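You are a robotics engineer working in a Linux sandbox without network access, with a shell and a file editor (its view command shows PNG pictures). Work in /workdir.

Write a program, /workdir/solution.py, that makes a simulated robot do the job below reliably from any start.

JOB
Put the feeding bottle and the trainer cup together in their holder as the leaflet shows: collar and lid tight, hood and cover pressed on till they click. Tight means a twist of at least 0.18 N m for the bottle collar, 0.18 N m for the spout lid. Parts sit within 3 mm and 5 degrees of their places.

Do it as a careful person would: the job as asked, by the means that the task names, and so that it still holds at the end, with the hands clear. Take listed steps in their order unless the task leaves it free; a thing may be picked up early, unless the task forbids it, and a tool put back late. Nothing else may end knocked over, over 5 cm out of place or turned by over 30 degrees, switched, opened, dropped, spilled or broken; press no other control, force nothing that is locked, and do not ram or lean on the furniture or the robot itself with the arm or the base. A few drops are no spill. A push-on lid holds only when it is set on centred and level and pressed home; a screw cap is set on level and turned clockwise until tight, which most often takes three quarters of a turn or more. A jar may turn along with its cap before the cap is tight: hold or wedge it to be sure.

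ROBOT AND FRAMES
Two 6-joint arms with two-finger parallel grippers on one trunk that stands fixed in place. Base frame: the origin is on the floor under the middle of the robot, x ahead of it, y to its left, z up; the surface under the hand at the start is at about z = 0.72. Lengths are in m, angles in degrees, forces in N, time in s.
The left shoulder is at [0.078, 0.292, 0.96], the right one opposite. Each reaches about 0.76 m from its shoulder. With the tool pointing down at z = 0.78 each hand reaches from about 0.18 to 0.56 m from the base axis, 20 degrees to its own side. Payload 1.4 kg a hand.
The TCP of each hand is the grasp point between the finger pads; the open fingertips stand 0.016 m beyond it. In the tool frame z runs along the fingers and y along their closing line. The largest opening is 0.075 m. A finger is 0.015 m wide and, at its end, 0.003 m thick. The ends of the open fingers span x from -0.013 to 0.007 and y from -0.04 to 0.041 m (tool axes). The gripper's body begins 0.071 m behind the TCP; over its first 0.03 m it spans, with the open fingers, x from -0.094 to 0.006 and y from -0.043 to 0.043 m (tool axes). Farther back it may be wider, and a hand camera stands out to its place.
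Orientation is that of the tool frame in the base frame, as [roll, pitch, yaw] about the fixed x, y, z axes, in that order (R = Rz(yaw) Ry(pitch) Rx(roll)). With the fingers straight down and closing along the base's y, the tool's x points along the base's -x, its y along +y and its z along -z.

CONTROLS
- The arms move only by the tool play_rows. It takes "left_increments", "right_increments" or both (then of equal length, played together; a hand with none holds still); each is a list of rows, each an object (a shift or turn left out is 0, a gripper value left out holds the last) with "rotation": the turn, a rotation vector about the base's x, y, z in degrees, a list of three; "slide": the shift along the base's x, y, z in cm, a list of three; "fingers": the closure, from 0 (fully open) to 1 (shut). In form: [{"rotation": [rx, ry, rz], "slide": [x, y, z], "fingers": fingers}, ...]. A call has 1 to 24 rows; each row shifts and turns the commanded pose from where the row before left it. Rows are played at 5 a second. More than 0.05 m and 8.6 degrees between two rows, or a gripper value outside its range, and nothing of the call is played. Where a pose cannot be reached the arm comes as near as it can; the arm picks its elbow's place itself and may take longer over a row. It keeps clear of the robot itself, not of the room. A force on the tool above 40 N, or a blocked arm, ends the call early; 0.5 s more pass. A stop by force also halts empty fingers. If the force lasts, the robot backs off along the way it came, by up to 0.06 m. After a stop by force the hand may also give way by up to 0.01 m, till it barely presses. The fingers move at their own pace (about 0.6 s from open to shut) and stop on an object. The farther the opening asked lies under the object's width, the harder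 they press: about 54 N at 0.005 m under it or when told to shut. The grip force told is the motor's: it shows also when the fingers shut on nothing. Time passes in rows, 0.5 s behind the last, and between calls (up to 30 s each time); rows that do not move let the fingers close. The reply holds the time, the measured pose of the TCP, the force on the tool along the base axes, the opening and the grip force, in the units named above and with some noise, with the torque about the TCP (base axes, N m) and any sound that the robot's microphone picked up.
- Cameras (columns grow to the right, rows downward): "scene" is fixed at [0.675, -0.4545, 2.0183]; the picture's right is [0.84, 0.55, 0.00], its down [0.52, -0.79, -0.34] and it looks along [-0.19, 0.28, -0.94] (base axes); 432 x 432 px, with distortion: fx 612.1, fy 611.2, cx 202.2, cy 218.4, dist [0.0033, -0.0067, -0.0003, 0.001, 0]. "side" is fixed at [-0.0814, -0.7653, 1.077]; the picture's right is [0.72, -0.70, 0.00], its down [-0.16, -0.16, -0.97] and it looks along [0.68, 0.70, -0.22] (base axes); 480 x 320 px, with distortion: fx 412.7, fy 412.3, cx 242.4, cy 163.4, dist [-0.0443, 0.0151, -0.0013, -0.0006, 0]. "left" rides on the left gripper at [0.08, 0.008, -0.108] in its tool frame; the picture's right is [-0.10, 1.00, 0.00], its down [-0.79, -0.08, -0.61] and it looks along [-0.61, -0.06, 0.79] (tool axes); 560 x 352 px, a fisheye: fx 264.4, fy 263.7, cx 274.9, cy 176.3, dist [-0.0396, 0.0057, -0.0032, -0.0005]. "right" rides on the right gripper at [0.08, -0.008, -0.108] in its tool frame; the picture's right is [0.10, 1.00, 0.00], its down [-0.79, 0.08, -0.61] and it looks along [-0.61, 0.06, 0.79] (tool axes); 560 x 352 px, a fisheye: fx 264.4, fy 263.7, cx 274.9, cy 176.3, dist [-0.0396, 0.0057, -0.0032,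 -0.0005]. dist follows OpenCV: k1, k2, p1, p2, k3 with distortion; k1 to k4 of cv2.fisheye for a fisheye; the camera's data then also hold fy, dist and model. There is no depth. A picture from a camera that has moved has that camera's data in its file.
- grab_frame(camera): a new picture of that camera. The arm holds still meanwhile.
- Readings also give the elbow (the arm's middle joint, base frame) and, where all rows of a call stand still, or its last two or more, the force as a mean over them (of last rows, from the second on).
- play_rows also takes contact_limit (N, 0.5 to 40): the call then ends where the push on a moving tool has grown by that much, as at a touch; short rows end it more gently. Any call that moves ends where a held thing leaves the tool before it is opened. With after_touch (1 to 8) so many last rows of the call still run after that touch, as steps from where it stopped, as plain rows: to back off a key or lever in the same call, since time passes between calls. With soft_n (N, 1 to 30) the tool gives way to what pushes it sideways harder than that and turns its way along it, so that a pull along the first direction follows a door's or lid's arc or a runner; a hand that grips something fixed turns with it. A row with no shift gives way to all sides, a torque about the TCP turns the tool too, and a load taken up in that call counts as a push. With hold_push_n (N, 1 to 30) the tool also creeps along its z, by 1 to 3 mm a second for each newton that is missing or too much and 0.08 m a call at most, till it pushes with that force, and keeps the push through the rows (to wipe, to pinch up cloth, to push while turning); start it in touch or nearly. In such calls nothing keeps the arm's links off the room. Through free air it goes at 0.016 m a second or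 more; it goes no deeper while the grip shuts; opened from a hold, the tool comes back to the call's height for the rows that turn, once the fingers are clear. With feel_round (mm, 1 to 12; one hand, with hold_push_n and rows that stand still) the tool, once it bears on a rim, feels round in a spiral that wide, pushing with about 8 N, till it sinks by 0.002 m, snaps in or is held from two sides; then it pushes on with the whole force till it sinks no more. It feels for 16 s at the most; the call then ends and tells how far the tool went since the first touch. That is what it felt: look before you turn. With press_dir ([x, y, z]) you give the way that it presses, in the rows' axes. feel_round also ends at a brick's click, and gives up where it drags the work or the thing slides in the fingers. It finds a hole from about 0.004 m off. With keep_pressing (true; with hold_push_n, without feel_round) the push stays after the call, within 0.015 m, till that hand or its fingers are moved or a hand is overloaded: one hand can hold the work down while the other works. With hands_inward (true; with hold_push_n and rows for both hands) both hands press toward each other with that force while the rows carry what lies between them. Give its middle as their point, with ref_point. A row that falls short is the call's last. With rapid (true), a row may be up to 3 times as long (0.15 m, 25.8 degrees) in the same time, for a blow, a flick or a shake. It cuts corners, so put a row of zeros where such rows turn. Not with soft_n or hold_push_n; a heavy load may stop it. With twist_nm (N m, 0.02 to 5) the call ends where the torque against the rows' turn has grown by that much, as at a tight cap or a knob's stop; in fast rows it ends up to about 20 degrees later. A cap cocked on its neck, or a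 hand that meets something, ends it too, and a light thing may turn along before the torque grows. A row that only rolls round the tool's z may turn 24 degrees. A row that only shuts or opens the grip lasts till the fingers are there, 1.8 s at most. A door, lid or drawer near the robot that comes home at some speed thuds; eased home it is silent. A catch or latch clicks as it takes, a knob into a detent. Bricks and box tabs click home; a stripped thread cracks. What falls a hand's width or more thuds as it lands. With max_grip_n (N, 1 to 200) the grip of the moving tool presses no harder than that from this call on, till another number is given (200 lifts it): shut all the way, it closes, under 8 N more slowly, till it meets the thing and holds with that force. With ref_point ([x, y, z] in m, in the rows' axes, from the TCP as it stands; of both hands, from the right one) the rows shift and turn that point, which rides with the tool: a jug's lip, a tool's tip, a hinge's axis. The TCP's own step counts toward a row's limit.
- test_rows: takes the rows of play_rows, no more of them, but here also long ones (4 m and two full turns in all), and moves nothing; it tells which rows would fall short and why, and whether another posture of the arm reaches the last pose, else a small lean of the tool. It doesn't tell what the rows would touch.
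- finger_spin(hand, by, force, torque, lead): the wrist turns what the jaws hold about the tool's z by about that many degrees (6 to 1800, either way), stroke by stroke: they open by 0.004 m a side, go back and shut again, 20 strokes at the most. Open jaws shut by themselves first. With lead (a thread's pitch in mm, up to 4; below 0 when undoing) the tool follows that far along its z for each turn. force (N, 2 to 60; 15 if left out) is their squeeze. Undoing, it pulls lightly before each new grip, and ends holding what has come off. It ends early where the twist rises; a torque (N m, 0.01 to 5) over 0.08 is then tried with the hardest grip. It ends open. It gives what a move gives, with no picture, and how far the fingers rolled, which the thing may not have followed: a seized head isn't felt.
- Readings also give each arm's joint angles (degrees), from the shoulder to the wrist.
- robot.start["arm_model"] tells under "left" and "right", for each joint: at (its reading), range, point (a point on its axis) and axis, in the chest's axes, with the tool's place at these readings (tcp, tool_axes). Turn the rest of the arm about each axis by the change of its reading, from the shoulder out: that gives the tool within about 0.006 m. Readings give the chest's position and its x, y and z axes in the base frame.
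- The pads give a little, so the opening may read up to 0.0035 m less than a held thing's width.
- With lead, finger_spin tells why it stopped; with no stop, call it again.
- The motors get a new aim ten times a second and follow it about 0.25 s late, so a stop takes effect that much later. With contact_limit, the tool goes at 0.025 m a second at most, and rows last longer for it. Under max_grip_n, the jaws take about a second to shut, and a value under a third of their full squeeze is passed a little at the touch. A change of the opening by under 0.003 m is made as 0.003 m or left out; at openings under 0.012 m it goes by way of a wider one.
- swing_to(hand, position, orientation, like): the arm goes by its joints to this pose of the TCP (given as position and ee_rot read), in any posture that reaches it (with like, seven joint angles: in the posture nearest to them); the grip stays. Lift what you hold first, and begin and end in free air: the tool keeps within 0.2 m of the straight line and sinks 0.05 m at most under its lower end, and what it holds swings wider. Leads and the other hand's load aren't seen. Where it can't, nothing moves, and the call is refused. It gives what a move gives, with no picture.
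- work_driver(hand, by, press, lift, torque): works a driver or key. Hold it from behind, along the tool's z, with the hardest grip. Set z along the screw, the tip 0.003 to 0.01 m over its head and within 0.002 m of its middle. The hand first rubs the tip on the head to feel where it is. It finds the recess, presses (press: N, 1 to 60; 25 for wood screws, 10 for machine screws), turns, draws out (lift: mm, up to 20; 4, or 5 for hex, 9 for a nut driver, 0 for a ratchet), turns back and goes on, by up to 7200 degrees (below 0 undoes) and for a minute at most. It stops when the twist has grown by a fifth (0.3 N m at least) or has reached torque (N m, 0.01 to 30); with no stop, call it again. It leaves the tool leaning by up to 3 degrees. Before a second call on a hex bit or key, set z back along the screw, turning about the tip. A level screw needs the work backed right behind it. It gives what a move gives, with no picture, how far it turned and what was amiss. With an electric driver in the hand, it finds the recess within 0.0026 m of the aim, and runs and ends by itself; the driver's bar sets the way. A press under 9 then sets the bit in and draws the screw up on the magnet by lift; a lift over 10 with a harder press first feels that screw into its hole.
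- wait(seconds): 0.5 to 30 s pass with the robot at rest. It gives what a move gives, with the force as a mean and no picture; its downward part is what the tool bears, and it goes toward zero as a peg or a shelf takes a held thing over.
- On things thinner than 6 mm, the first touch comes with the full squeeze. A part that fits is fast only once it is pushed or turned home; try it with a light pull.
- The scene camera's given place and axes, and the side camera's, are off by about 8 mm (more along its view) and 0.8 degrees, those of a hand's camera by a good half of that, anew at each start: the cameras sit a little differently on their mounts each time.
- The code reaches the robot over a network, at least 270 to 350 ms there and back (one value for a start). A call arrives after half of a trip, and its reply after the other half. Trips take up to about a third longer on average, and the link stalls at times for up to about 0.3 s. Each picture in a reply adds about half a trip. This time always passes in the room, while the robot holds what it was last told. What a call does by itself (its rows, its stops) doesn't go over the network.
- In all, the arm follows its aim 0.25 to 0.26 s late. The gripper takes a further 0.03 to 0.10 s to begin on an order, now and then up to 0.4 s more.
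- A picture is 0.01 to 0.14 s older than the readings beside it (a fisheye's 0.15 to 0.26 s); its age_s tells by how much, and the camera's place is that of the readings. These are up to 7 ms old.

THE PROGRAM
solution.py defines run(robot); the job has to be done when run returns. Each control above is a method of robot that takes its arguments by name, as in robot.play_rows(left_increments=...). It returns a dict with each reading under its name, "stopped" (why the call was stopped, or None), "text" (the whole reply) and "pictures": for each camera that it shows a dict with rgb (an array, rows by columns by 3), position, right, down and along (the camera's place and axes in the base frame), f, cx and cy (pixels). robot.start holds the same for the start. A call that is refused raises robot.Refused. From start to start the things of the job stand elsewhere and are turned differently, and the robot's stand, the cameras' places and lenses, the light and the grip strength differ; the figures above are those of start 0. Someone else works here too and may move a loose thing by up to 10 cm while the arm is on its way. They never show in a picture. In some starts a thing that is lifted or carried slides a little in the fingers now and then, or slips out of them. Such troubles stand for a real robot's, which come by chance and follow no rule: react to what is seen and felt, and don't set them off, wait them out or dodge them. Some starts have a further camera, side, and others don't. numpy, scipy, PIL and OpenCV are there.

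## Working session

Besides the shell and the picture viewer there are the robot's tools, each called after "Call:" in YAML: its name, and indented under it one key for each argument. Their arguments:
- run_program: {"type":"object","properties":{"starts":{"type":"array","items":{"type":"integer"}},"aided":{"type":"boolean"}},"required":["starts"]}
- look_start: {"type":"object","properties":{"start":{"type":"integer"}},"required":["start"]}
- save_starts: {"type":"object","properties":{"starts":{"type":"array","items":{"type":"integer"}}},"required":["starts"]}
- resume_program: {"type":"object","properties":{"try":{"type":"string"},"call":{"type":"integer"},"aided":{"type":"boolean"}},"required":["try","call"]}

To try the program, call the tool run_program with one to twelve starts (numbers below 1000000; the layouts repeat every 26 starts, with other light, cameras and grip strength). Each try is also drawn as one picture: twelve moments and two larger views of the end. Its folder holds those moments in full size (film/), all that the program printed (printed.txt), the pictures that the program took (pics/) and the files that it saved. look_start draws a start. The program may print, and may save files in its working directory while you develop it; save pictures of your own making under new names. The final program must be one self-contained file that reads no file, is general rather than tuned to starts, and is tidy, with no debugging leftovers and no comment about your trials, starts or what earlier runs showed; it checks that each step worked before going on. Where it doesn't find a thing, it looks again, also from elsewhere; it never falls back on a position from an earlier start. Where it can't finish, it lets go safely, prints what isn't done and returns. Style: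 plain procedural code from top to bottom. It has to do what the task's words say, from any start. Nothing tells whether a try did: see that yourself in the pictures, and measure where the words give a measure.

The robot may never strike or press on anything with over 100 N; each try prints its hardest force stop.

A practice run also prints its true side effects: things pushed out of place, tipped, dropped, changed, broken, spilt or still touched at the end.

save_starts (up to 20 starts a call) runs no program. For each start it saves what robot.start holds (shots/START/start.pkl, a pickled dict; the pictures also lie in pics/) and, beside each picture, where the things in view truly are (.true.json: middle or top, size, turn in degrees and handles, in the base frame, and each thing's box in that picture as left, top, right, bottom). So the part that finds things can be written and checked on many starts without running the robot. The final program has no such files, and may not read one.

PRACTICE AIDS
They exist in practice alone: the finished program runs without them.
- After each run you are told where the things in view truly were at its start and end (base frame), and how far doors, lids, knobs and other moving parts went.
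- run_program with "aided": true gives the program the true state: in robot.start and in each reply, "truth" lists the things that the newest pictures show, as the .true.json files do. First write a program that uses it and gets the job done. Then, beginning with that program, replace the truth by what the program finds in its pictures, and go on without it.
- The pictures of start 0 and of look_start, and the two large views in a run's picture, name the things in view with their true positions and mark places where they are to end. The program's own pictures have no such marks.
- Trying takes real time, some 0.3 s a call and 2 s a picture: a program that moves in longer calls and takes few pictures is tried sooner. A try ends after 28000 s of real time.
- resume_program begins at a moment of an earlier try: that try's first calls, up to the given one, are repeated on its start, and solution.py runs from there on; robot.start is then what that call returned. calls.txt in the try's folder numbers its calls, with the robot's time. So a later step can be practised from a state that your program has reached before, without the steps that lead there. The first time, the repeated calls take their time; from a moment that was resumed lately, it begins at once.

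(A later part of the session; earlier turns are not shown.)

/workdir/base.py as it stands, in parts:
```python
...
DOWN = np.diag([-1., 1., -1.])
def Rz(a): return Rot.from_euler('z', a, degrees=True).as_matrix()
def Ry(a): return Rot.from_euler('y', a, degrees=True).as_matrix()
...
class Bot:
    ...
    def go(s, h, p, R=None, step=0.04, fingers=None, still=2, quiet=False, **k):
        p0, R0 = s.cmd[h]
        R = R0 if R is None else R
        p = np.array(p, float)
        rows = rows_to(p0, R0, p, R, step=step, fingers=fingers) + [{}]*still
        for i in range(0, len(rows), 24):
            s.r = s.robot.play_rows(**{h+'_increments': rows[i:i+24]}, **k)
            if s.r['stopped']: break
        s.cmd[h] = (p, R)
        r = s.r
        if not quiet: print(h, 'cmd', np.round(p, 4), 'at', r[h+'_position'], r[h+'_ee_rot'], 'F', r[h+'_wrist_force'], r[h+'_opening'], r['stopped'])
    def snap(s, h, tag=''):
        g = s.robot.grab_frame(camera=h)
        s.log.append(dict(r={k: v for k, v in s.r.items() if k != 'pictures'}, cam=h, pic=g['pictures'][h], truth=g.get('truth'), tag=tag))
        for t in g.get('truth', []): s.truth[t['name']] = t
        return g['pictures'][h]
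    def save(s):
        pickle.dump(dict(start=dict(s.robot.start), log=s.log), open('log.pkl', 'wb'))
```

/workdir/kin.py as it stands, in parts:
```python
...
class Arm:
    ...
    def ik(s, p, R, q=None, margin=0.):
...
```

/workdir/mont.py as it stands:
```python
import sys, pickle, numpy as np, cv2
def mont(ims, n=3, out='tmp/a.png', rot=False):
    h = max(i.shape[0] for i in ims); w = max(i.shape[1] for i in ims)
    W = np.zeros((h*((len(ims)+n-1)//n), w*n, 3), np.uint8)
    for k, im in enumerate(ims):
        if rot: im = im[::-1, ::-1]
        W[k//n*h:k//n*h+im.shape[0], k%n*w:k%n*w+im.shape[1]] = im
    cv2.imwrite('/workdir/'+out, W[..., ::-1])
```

View /workdir/tmp/a.png

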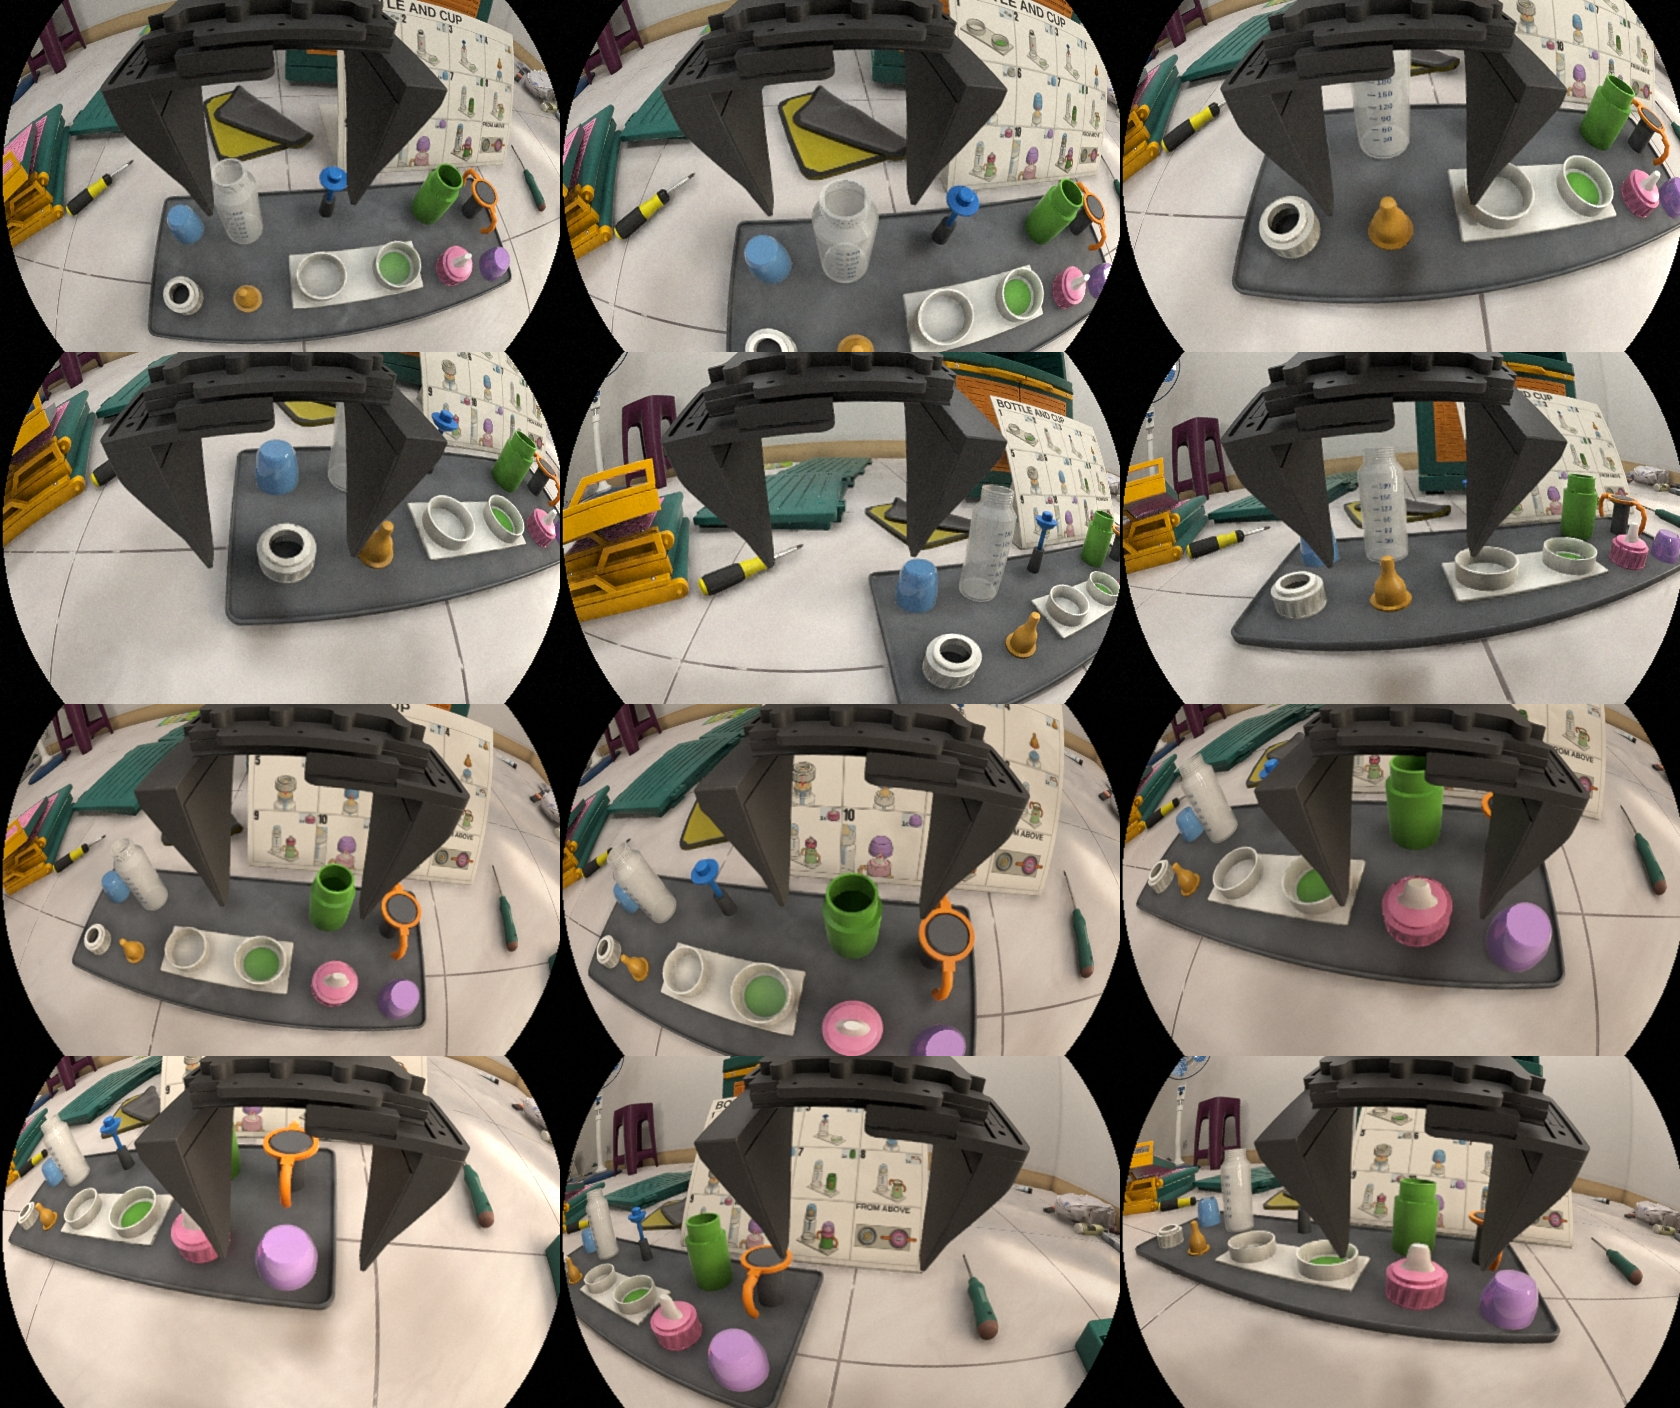

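```bash
cd /workdir; cat > probe1.py <<'EOF'
def tool(yaw, tilt): return Rz(yaw) @ Ry(-tilt) @ DOWN
def views(H):
    out = []
    P = dict(collar=(-.02,.228), teat=(-.02,.145), sb=(0,.053), sc=(0,-.053), lid=(-.02,-.148), cover=(-.038,-.235), hood=(.082,.232), bottle=(.082,.148), vent=(.102,.03), cup=(.086,-.135), ring=(.07,-.228))
    def at(n, dx, z, yaw, tilt): return (H + np.r_[P[n], z] + Rz(yaw) @ [dx,0,0], tool(yaw, tilt))
    L = [at('collar',-.0,.80,0,40), at('collar',.02,.795,0,20), at('collar',.06,.80,0,0), at('teat',.0,.80,0,40), at('teat',.02,.80,0,20), at('sb',.0,.80,-20,40), at('sb',.03,.79,-20,15),
         at('sb',.0,.86,-20,15), at('vent',-.01,.85,-20,45), at('vent',.02,.845,-20,20), at('vent',.0,.9,-20,25), at('bottle',.0,.90,-20,45), at('bottle',.03,.885,-10,20), at('hood',.0,.9,-10,30), at('hood',.0,.81,0,40), at('hood',.0,.9,-10,30)]
    R = [at('cover',.0,.80,0,40), at('cover',.0,.81,0,20), at('lid',.0,.81,0,40), at('lid',.02,.81,0,15), at('sc',.0,.81,20,40), at('sc',.03,.80,20,15), at('sc',.0,.87,20,15),
         at('cup',.0,.86,10,45), at('cup',.03,.85,10,20), at('ring',.0,.86,0,20), at('ring',.03,.83,0,15), at('ring',.0,.83,50,30), at('ring',.0,.83,65,45), at('lid',0,.84,65,45), at('lid',0,.9,30,20)]
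    return dict(left=L, right=R)
def run(robot):
    b = Bot(robot)
    H = np.array(b.truth['feeding bottle']['centre']) - [.082, .148, 0]; H[2] = 0
    b.go('right', [0.27, -0.42, 0.97], DOWN)
    V = views(H)
    for h, sg in (('left', 1), ('right', -1)):
        b.go(h, V[h][0][0] + [-.05,0,.1], tool(0,20))
        for p, R in V[h]:
            b.go(h, p, R); b.snap(h)
        b.go(h, [0.27, sg*0.42, 0.97], DOWN)
    b.save()
EOF
cat base.py probe1.py > solution.py; python3 -c "
from solution import *
from kin import *
d=pickle.load(open('shots/26/start.pkl','rb'))
for h,V in views(np.array([.452,-.03,0])).items():
    A=Arm(d,h)
    for p,R in V:
        q,e=A.ik(p,R); print(h,p.round(3),np.degrees(q).round(0),round(e,4), 'cam z', (p+R@[.08,0,-.108]).round(3))
"
```

```text
left [0.432 0.198 0.8  ] [ 19.  20. 135. -13. 102.  15.] 0.0 cam z [0.301 0.198 0.831]
left [0.452 0.198 0.795] [ 15.  32. 107.  21.  95.  14.] 0.0 cam z [0.34  0.198 0.869]
left [0.492 0.198 0.8  ] [12. 57. 61. 62. 90. 12.] 0.0 cam z [0.412 0.198 0.908]
left [0.432 0.115 0.8  ] [ 32.  26. 124.  -6. 110.  25.] 0.0 cam z [0.301 0.115 0.831]
left [0.452 0.115 0.8  ] [26. 37. 97. 27. 99. 25.] 0.0 cam z [0.34  0.115 0.874]
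left [0.452 0.023 0.8  ] [ 38.  35. 109.  -3. 101.  14.] 0.0 cam z [0.329 0.068 0.831]
left [0.48  0.013 0.79 ] [34. 59. 60. 47. 94. 14.] 0.0 cam z [0.381 0.049 0.874]
left [0.452 0.023 0.86 ] [35. 47. 66. 53. 94. 15.] 0.0 cam z [0.353 0.059 0.944]
left [0.545 0.003 0.85 ] [ 34.  43.  84.   8. 100.  10.] 0.0 cam z [0.42  0.049 0.87 ]
left [ 0.573 -0.007  0.845] [31. 81.  5. 72. 94. 10.] 0.0314 cam z [0.467 0.032 0.919]
left [0.554 0.    0.9  ] [32. 75.  4. 75. 95. 11.] 0.0106 cam z [0.443 0.04  0.964]
left [0.534 0.118 0.9  ] [ 21.  26. 100.   9.  91.   1.] 0.0 cam z [0.409 0.163 0.92 ]
left [0.564 0.113 0.885] [21. 59. 38. 63. 94. 10.] 0.0 cam z [0.453 0.132 0.959]
left [0.534 0.202 0.9  ] [12. 31. 86. 33. 91.  2.] 0.0 cam z [0.413 0.223 0.954]
left [0.534 0.202 0.81 ] [ 14.  34. 108.  -1.  99.  11.] 0.0 cam z [0.403 0.202 0.841]
left [0.534 0.202 0.9  ] [12. 31. 86. 33. 91.  2.] 0.0 cam z [0.413 0.223 0.954]
right [ 0.414 -0.265  0.8  ] [  7.  14. 143. -17.  95.   5.] 0.0 cam z [ 0.283 -0.265  0.831]
right [ 0.414 -0.265  0.81 ] [  6.  21. 120.  18.  92.   6.] 0.0 cam z [ 0.302 -0.265  0.884]
right [ 0.432 -0.178  0.81 ] [ 22.  19. 132.  -9. 104.  17.] 0.0 cam z [ 0.301 -0.178  0.841]
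right [ 0.452 -0.178  0.81 ] [17. 35. 98. 33. 94. 17.] 0.0 cam z [ 0.347 -0.178  0.894]
right [ 0.452 -0.083  0.81 ] [ 31.  28. 119.  -6.  97.   8.] 0.0 cam z [ 0.329 -0.128  0.841]
right [ 0.48  -0.073  0.8  ] [28. 50. 74. 41. 92.  8.] 0.0 cam z [ 0.381 -0.109  0.884]
right [ 0.452 -0.083  0.87 ] [29. 38. 78. 49. 92.  9.] 0.0 cam z [ 0.353 -0.119  0.954]
right [ 0.538 -0.165  0.86 ] [ 17.  28. 107.  -0.  95.   5.] 0.0 cam z [ 0.407 -0.188  0.88 ]
right [ 0.568 -0.16   0.85 ] [16. 54. 55. 51. 92.  5.] 0.0 cam z [ 0.457 -0.179  0.924]
right [ 0.522 -0.258  0.86 ] [ 5. 37. 82. 41. 92.  5.] 0.0 cam z [ 0.41  -0.258  0.934]
right [ 0.552 -0.258  0.83 ] [ 5. 52. 64. 50. 91.  5.] 0.0 cam z [ 0.447 -0.258  0.914]
right [ 0.522 -0.258  0.83 ] [  1.  37.  92.  31.  68. -45.] 0.0 cam z [ 0.443 -0.352  0.884]
right [ 0.522 -0.258  0.83 ] [ -5.  38.  95.  29.  48. -63.] 0.0 cam z [ 0.466 -0.378  0.85 ]
right [ 0.432 -0.178  0.84 ] [  7.  19. 123.  10.  53. -48.] 0.0 cam z [ 0.376 -0.298  0.86 ]
right [ 0.432 -0.178  0.9  ] [ 18.  20. 100.  41.  86. -12.] 0.0 cam z [ 0.335 -0.234  0.974]
```

```bash
cd /workdir; sed -i "s/at('vent',.02,.845,-20,20), at('vent',.0,.9,-20,25)/at('vent',.01,.85,-20,30), at('vent',.0,.9,-20,33)/; s/at('hood',.0,.81,0,40)/at('hood',.0,.82,-15,40)/" probe1.py; sed -i 's/if not quiet: print(h/if not quiet and (r["stopped"] or "reach" in r["text"]): print(h/' base.py; cat base.py probe1.py > solution.py
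```

```text
(no output)
```

Call:
run_program:
  starts: [26]
  aided: true

```text
start 26: the program ran to its end; ended at 91 s after 67 calls; force stops 0; side effects: none; picture: runs/006_start26/film.png
truly, at the start (base frame, m): feeding bottle middle [0.534, 0.118, 0.789], turned -90.0 degrees; vent tube middle [0.554, 0.0, 0.77], turned -90.0 degrees; bottle teat middle [0.432, 0.115, 0.746], turned -90.0 degrees; trainer cup middle [0.538, -0.165, 0.77], turned -90.0 degrees; handle ring middle [0.522, -0.258, 0.759], turned 0.0 degrees; bottle collar middle [0.432, 0.198, 0.737], turned -90.0 degrees; bottle hood middle [0.534, 0.202, 0.747], turned -90.0 degrees; spout lid middle [0.432, -0.178, 0.749], turned -90.0 degrees; spout cover middle [0.414, -0.265, 0.742], turned -90.0 degrees; twin holder middle [0.452, -0.03, 0.736], turned -90.0 degrees; drying tray middle [0.482, -0.03, 0.752], turned -90.0 degrees; leaflet middle [0.72, -0.25, 0.853], turned -89.0 degrees; screwdriver middle [0.58, -0.519, 0.731], turned 84.0 degrees
truly, at the end (base frame, m): feeding bottle middle [0.534, 0.118, 0.789], turned -90.0 degrees; vent tube middle [0.554, 0.0, 0.77], turned -90.0 degrees; bottle teat middle [0.432, 0.115, 0.746], turned -90.0 degrees; trainer cup middle [0.538, -0.165, 0.77], turned -90.0 degrees; handle ring middle [0.522, -0.258, 0.759], turned 0.0 degrees; bottle collar middle [0.432, 0.198, 0.737], turned -90.0 degrees; bottle hood middle [0.534, 0.202, 0.747], turned -90.0 degrees; spout lid middle [0.432, -0.178, 0.749], turned -90.0 degrees; spout cover middle [0.414, -0.265, 0.742], turned -90.0 degrees; screwdriver middle [0.58, -0.519, 0.731], turned 84.0 degrees; left teal door pivot pin middle [0.554, 0.497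, 0.733], slid to -0.0 (shut 0.0, open 0.008); left pink door pivot pin middle [0.597, 0.527, 0.785], slid to -0.0 (shut 0.0, open 0.008); screwdriver middle [0.618, 0.401, 0.733], turned 42.0 degrees; loose right pink cabinet door middle [0.592, 0.677, 0.855], turned 132.0 degrees
truly, parts that move: left teal door pivot pin slides from 0 (shut) to 8 (open) mm: -0 at the start, -0 to -0 on the way, -0 at the end; left teal door handle screw turns from 0 (shut) to 720 (open) degrees: -0 at the start, -0 to -0 on the way, -0 at the end; left pink door pivot pin slides from 0 (shut) to 8 (open) mm: -0 at the start, -0 to -0 on the way, -0 at the end; left orange cabinet door turns from 0 (shut) to 150 (open) degrees: 0 at the start, 0 to 0 on the way, 0 at the end; left orange door handle screw turns from 0 (shut) to 720 (open) degrees: 0 at the start, 0 to 0 on the way, 0 at the end; right orange cabinet door turns from 0 (shut) to 150 (open) degrees: 0 at the start, 0 to 0 on the way, 0 at the end; loose left panel upper front barb slides from 0 (shut) to 4 (open) mm: -0 at the start, -0 to -0 on the way, -0 at the end; loose right panel upper rear barb slides from 0 (shut) to 4 (open) mm: -0 at the start, -0 to -0 on the way, -0 at the end
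```

```bash
cd /workdir; python3 -c "
from mont import *
d=pickle.load(open('runs/006_start26/log.pkl','rb'))
L=d['log']
def crop(i,n):
    t=[t for t in L[i]['truth'] if t['name']==n][0]; b=t['box']
    cx,cy=(b[0]+b[2])//2,(b[1]+b[3])//2; s=max(b[2]-b[0],b[3]-b[1])/2+8
    k=420/(2*s)
    M=np.array([[-k,0,210+k*cx],[0,-k,210+k*cy]])
    return cv2.warpAffine(L[i]['pic']['rgb'],M,(420,420),flags=cv2.INTER_CUBIC)
mont([crop(0,'bottle collar'),crop(1,'bottle collar'),crop(3,'bottle teat'),crop(4,'bottle teat'),crop(5,'twin holder'),crop(8,'vent tube'),crop(9,'vent tube'),crop(11,'feeding bottle'),crop(14,'bottle hood'),crop(16,'spout cover'),crop(18,'spout lid'),crop(19,'spout lid'),crop(23,'trainer cup'),crop(26,'handle ring'),crop(28,'handle ring'),crop(29,'spout lid')],4)
"
```

```text
Traceback (most recent call last):
  File "<string>", line 11, in <module>
    mont([crop(0,'bottle collar'),crop(1,'bottle collar'),crop(3,'bottle teat'),crop(4,'bottle teat'),crop(5,'twin holder'),crop(8,'vent tube'),crop(9,'vent tube'),crop(11,'feeding bottle'),crop(14,'bottle hood'),crop(16,'spout cover'),crop(18,'spout lid'),crop(19,'spout lid'),crop(23,'trainer cup'),crop(26,'handle ring'),crop(28,'handle ring'),crop(29,'spout lid')],4)
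          ~~~~^^^^^^^^^^^^^^^^^^^
  File "<string>", line 6, in crop
    t=[t for t in L[i]['truth'] if t['name']==n][0]; b=t['box']
                                                       ~^^^^^^^
KeyError: 'box'
```

View /workdir/tmp/a.png

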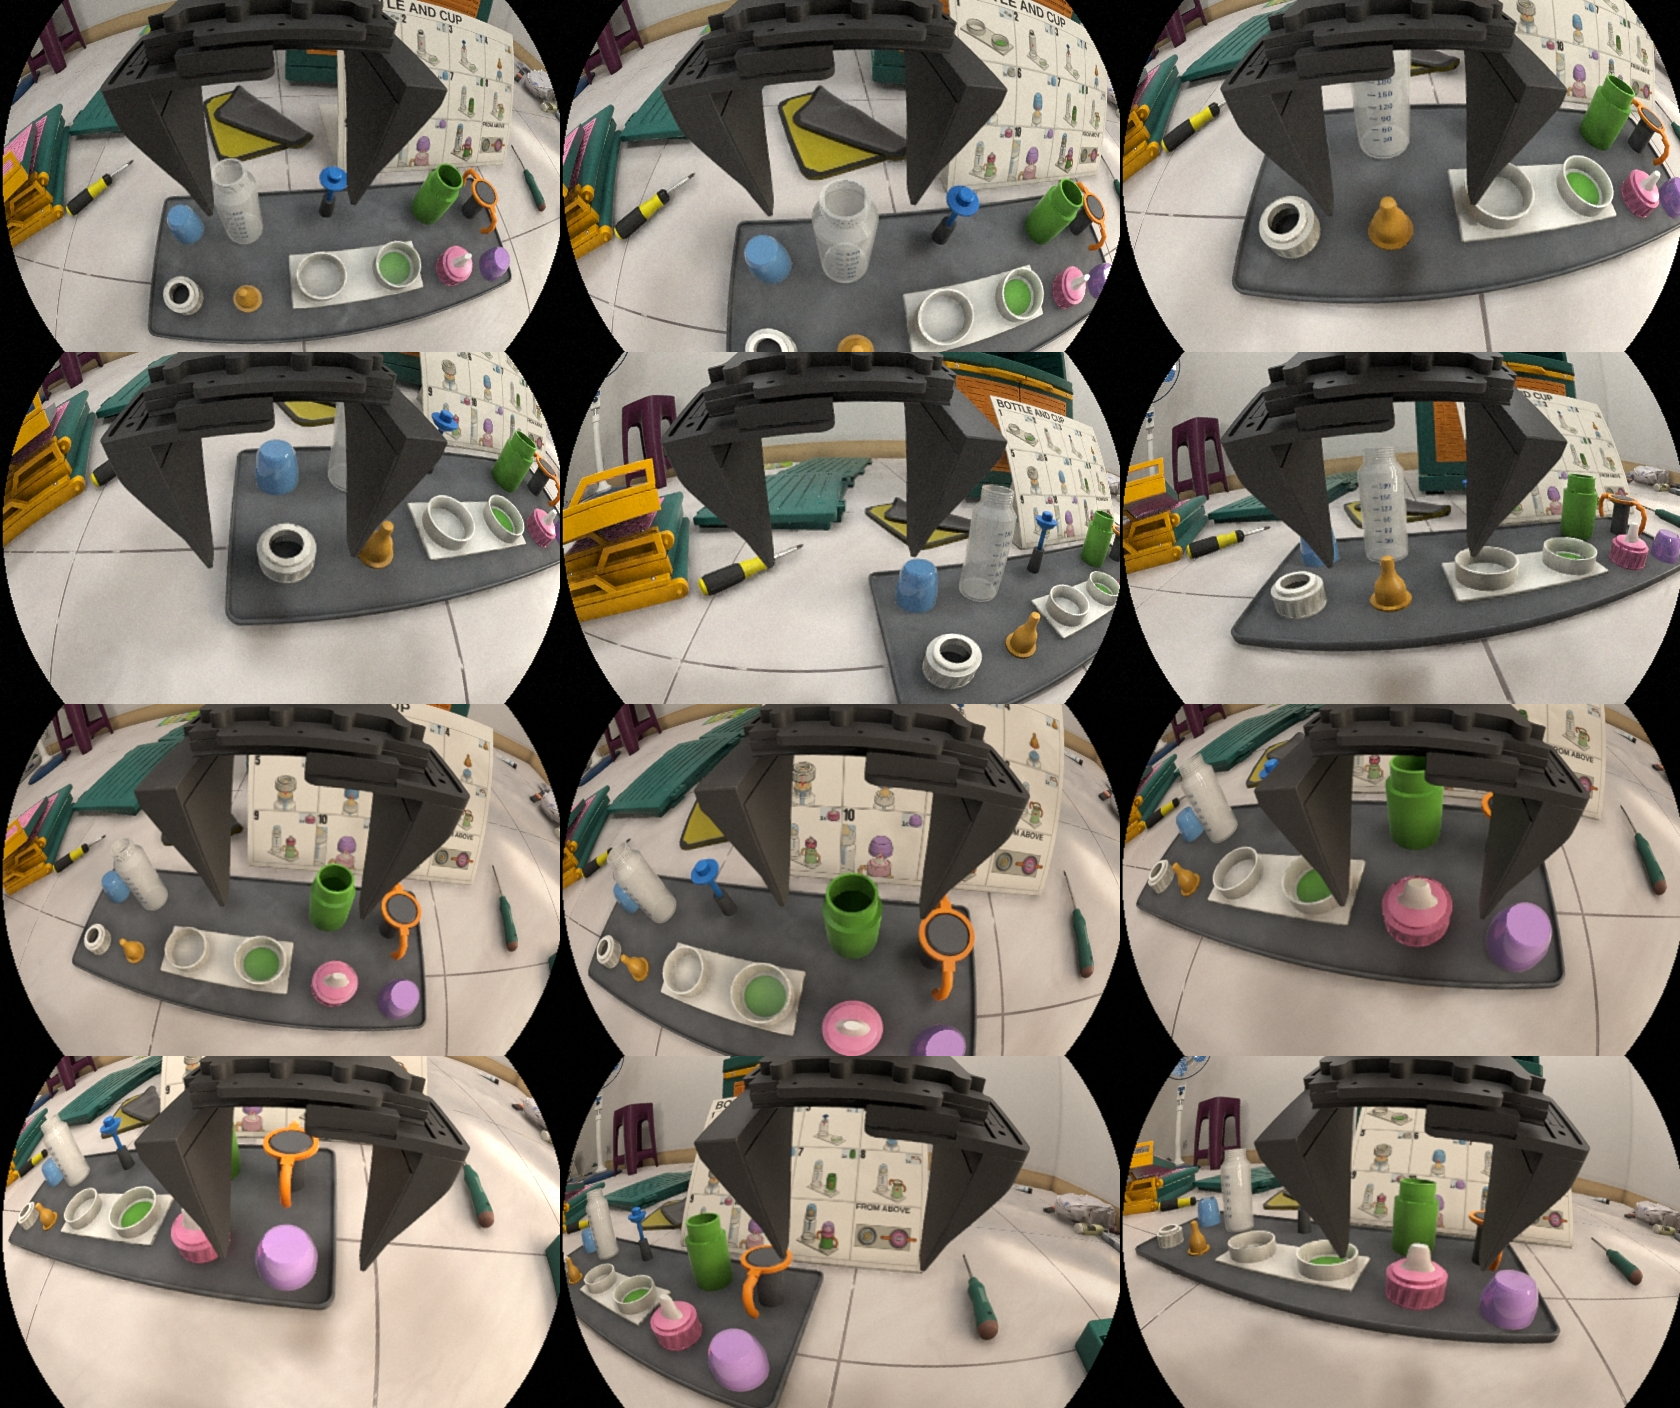

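```bash
cd /workdir; cat > cam0.py <<'EOF'
import numpy as np
def proj(pic, P, R=None, c=None):
    R = np.c_[pic['right'], pic['down'], pic['along']] if R is None else R
    c = pic['position'] if c is None else c
    X = (np.asarray(P) - c) @ R
    r = np.hypot(X[...,0], X[...,1]) + 1e-12; k = pic['dist']
    th = np.arctan2(r, X[...,2]); t2 = th*th
    d = th*(1+t2*(k[0]+t2*(k[1]+t2*(k[2]+t2*k[3]))))/r
    return np.stack([pic['cx']+pic['f']*X[...,0]*d, pic['cy']+pic['fy']*X[...,1]*d], -1)
EOF
python3 -c "
from mont import *
from cam0 import *
d=pickle.load(open('runs/006_start26/log.pkl','rb'))
L=d['log']
print(L[0]['truth'][0])
def crop(i,n):
    t=[t for t in L[i]['truth'] if t['name']==n][0]; pic=L[i]['pic']
    cx,cy=proj(pic,t['centre']); s=(max(t['size'])/2*1.1+.012)/np.linalg.norm(t['centre']-pic['position'])*264
    k=420/(2*s)
    M=np.array([[-k,0,210+k*cx],[0,-k,210+k*cy]])
    return cv2.warpAffine(L[i]['pic']['rgb'],M,(420,420),flags=cv2.INTER_CUBIC)
mont([crop(0,'bottle collar'),crop(1,'bottle collar'),crop(3,'bottle teat'),crop(4,'bottle teat'),crop(5,'twin holder'),crop(8,'vent tube'),crop(9,'vent tube'),crop(11,'feeding bottle'),crop(14,'bottle hood'),crop(16,'spout cover'),crop(18,'spout lid'),crop(19,'spout lid'),crop(23,'trainer cup'),crop(26,'handle ring'),crop(28,'handle ring'),crop(29,'spout lid')],4,out='tmp/b.png')
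"
```

```text
{'name': 'feeding bottle', 'centre': [0.534, 0.118, 0.789], 'size': [0.052, 0.052, 0.128], 'yaw': -90.0, 'tilt': 0, 'foot_top_z': [0.725, 0.853]}
```

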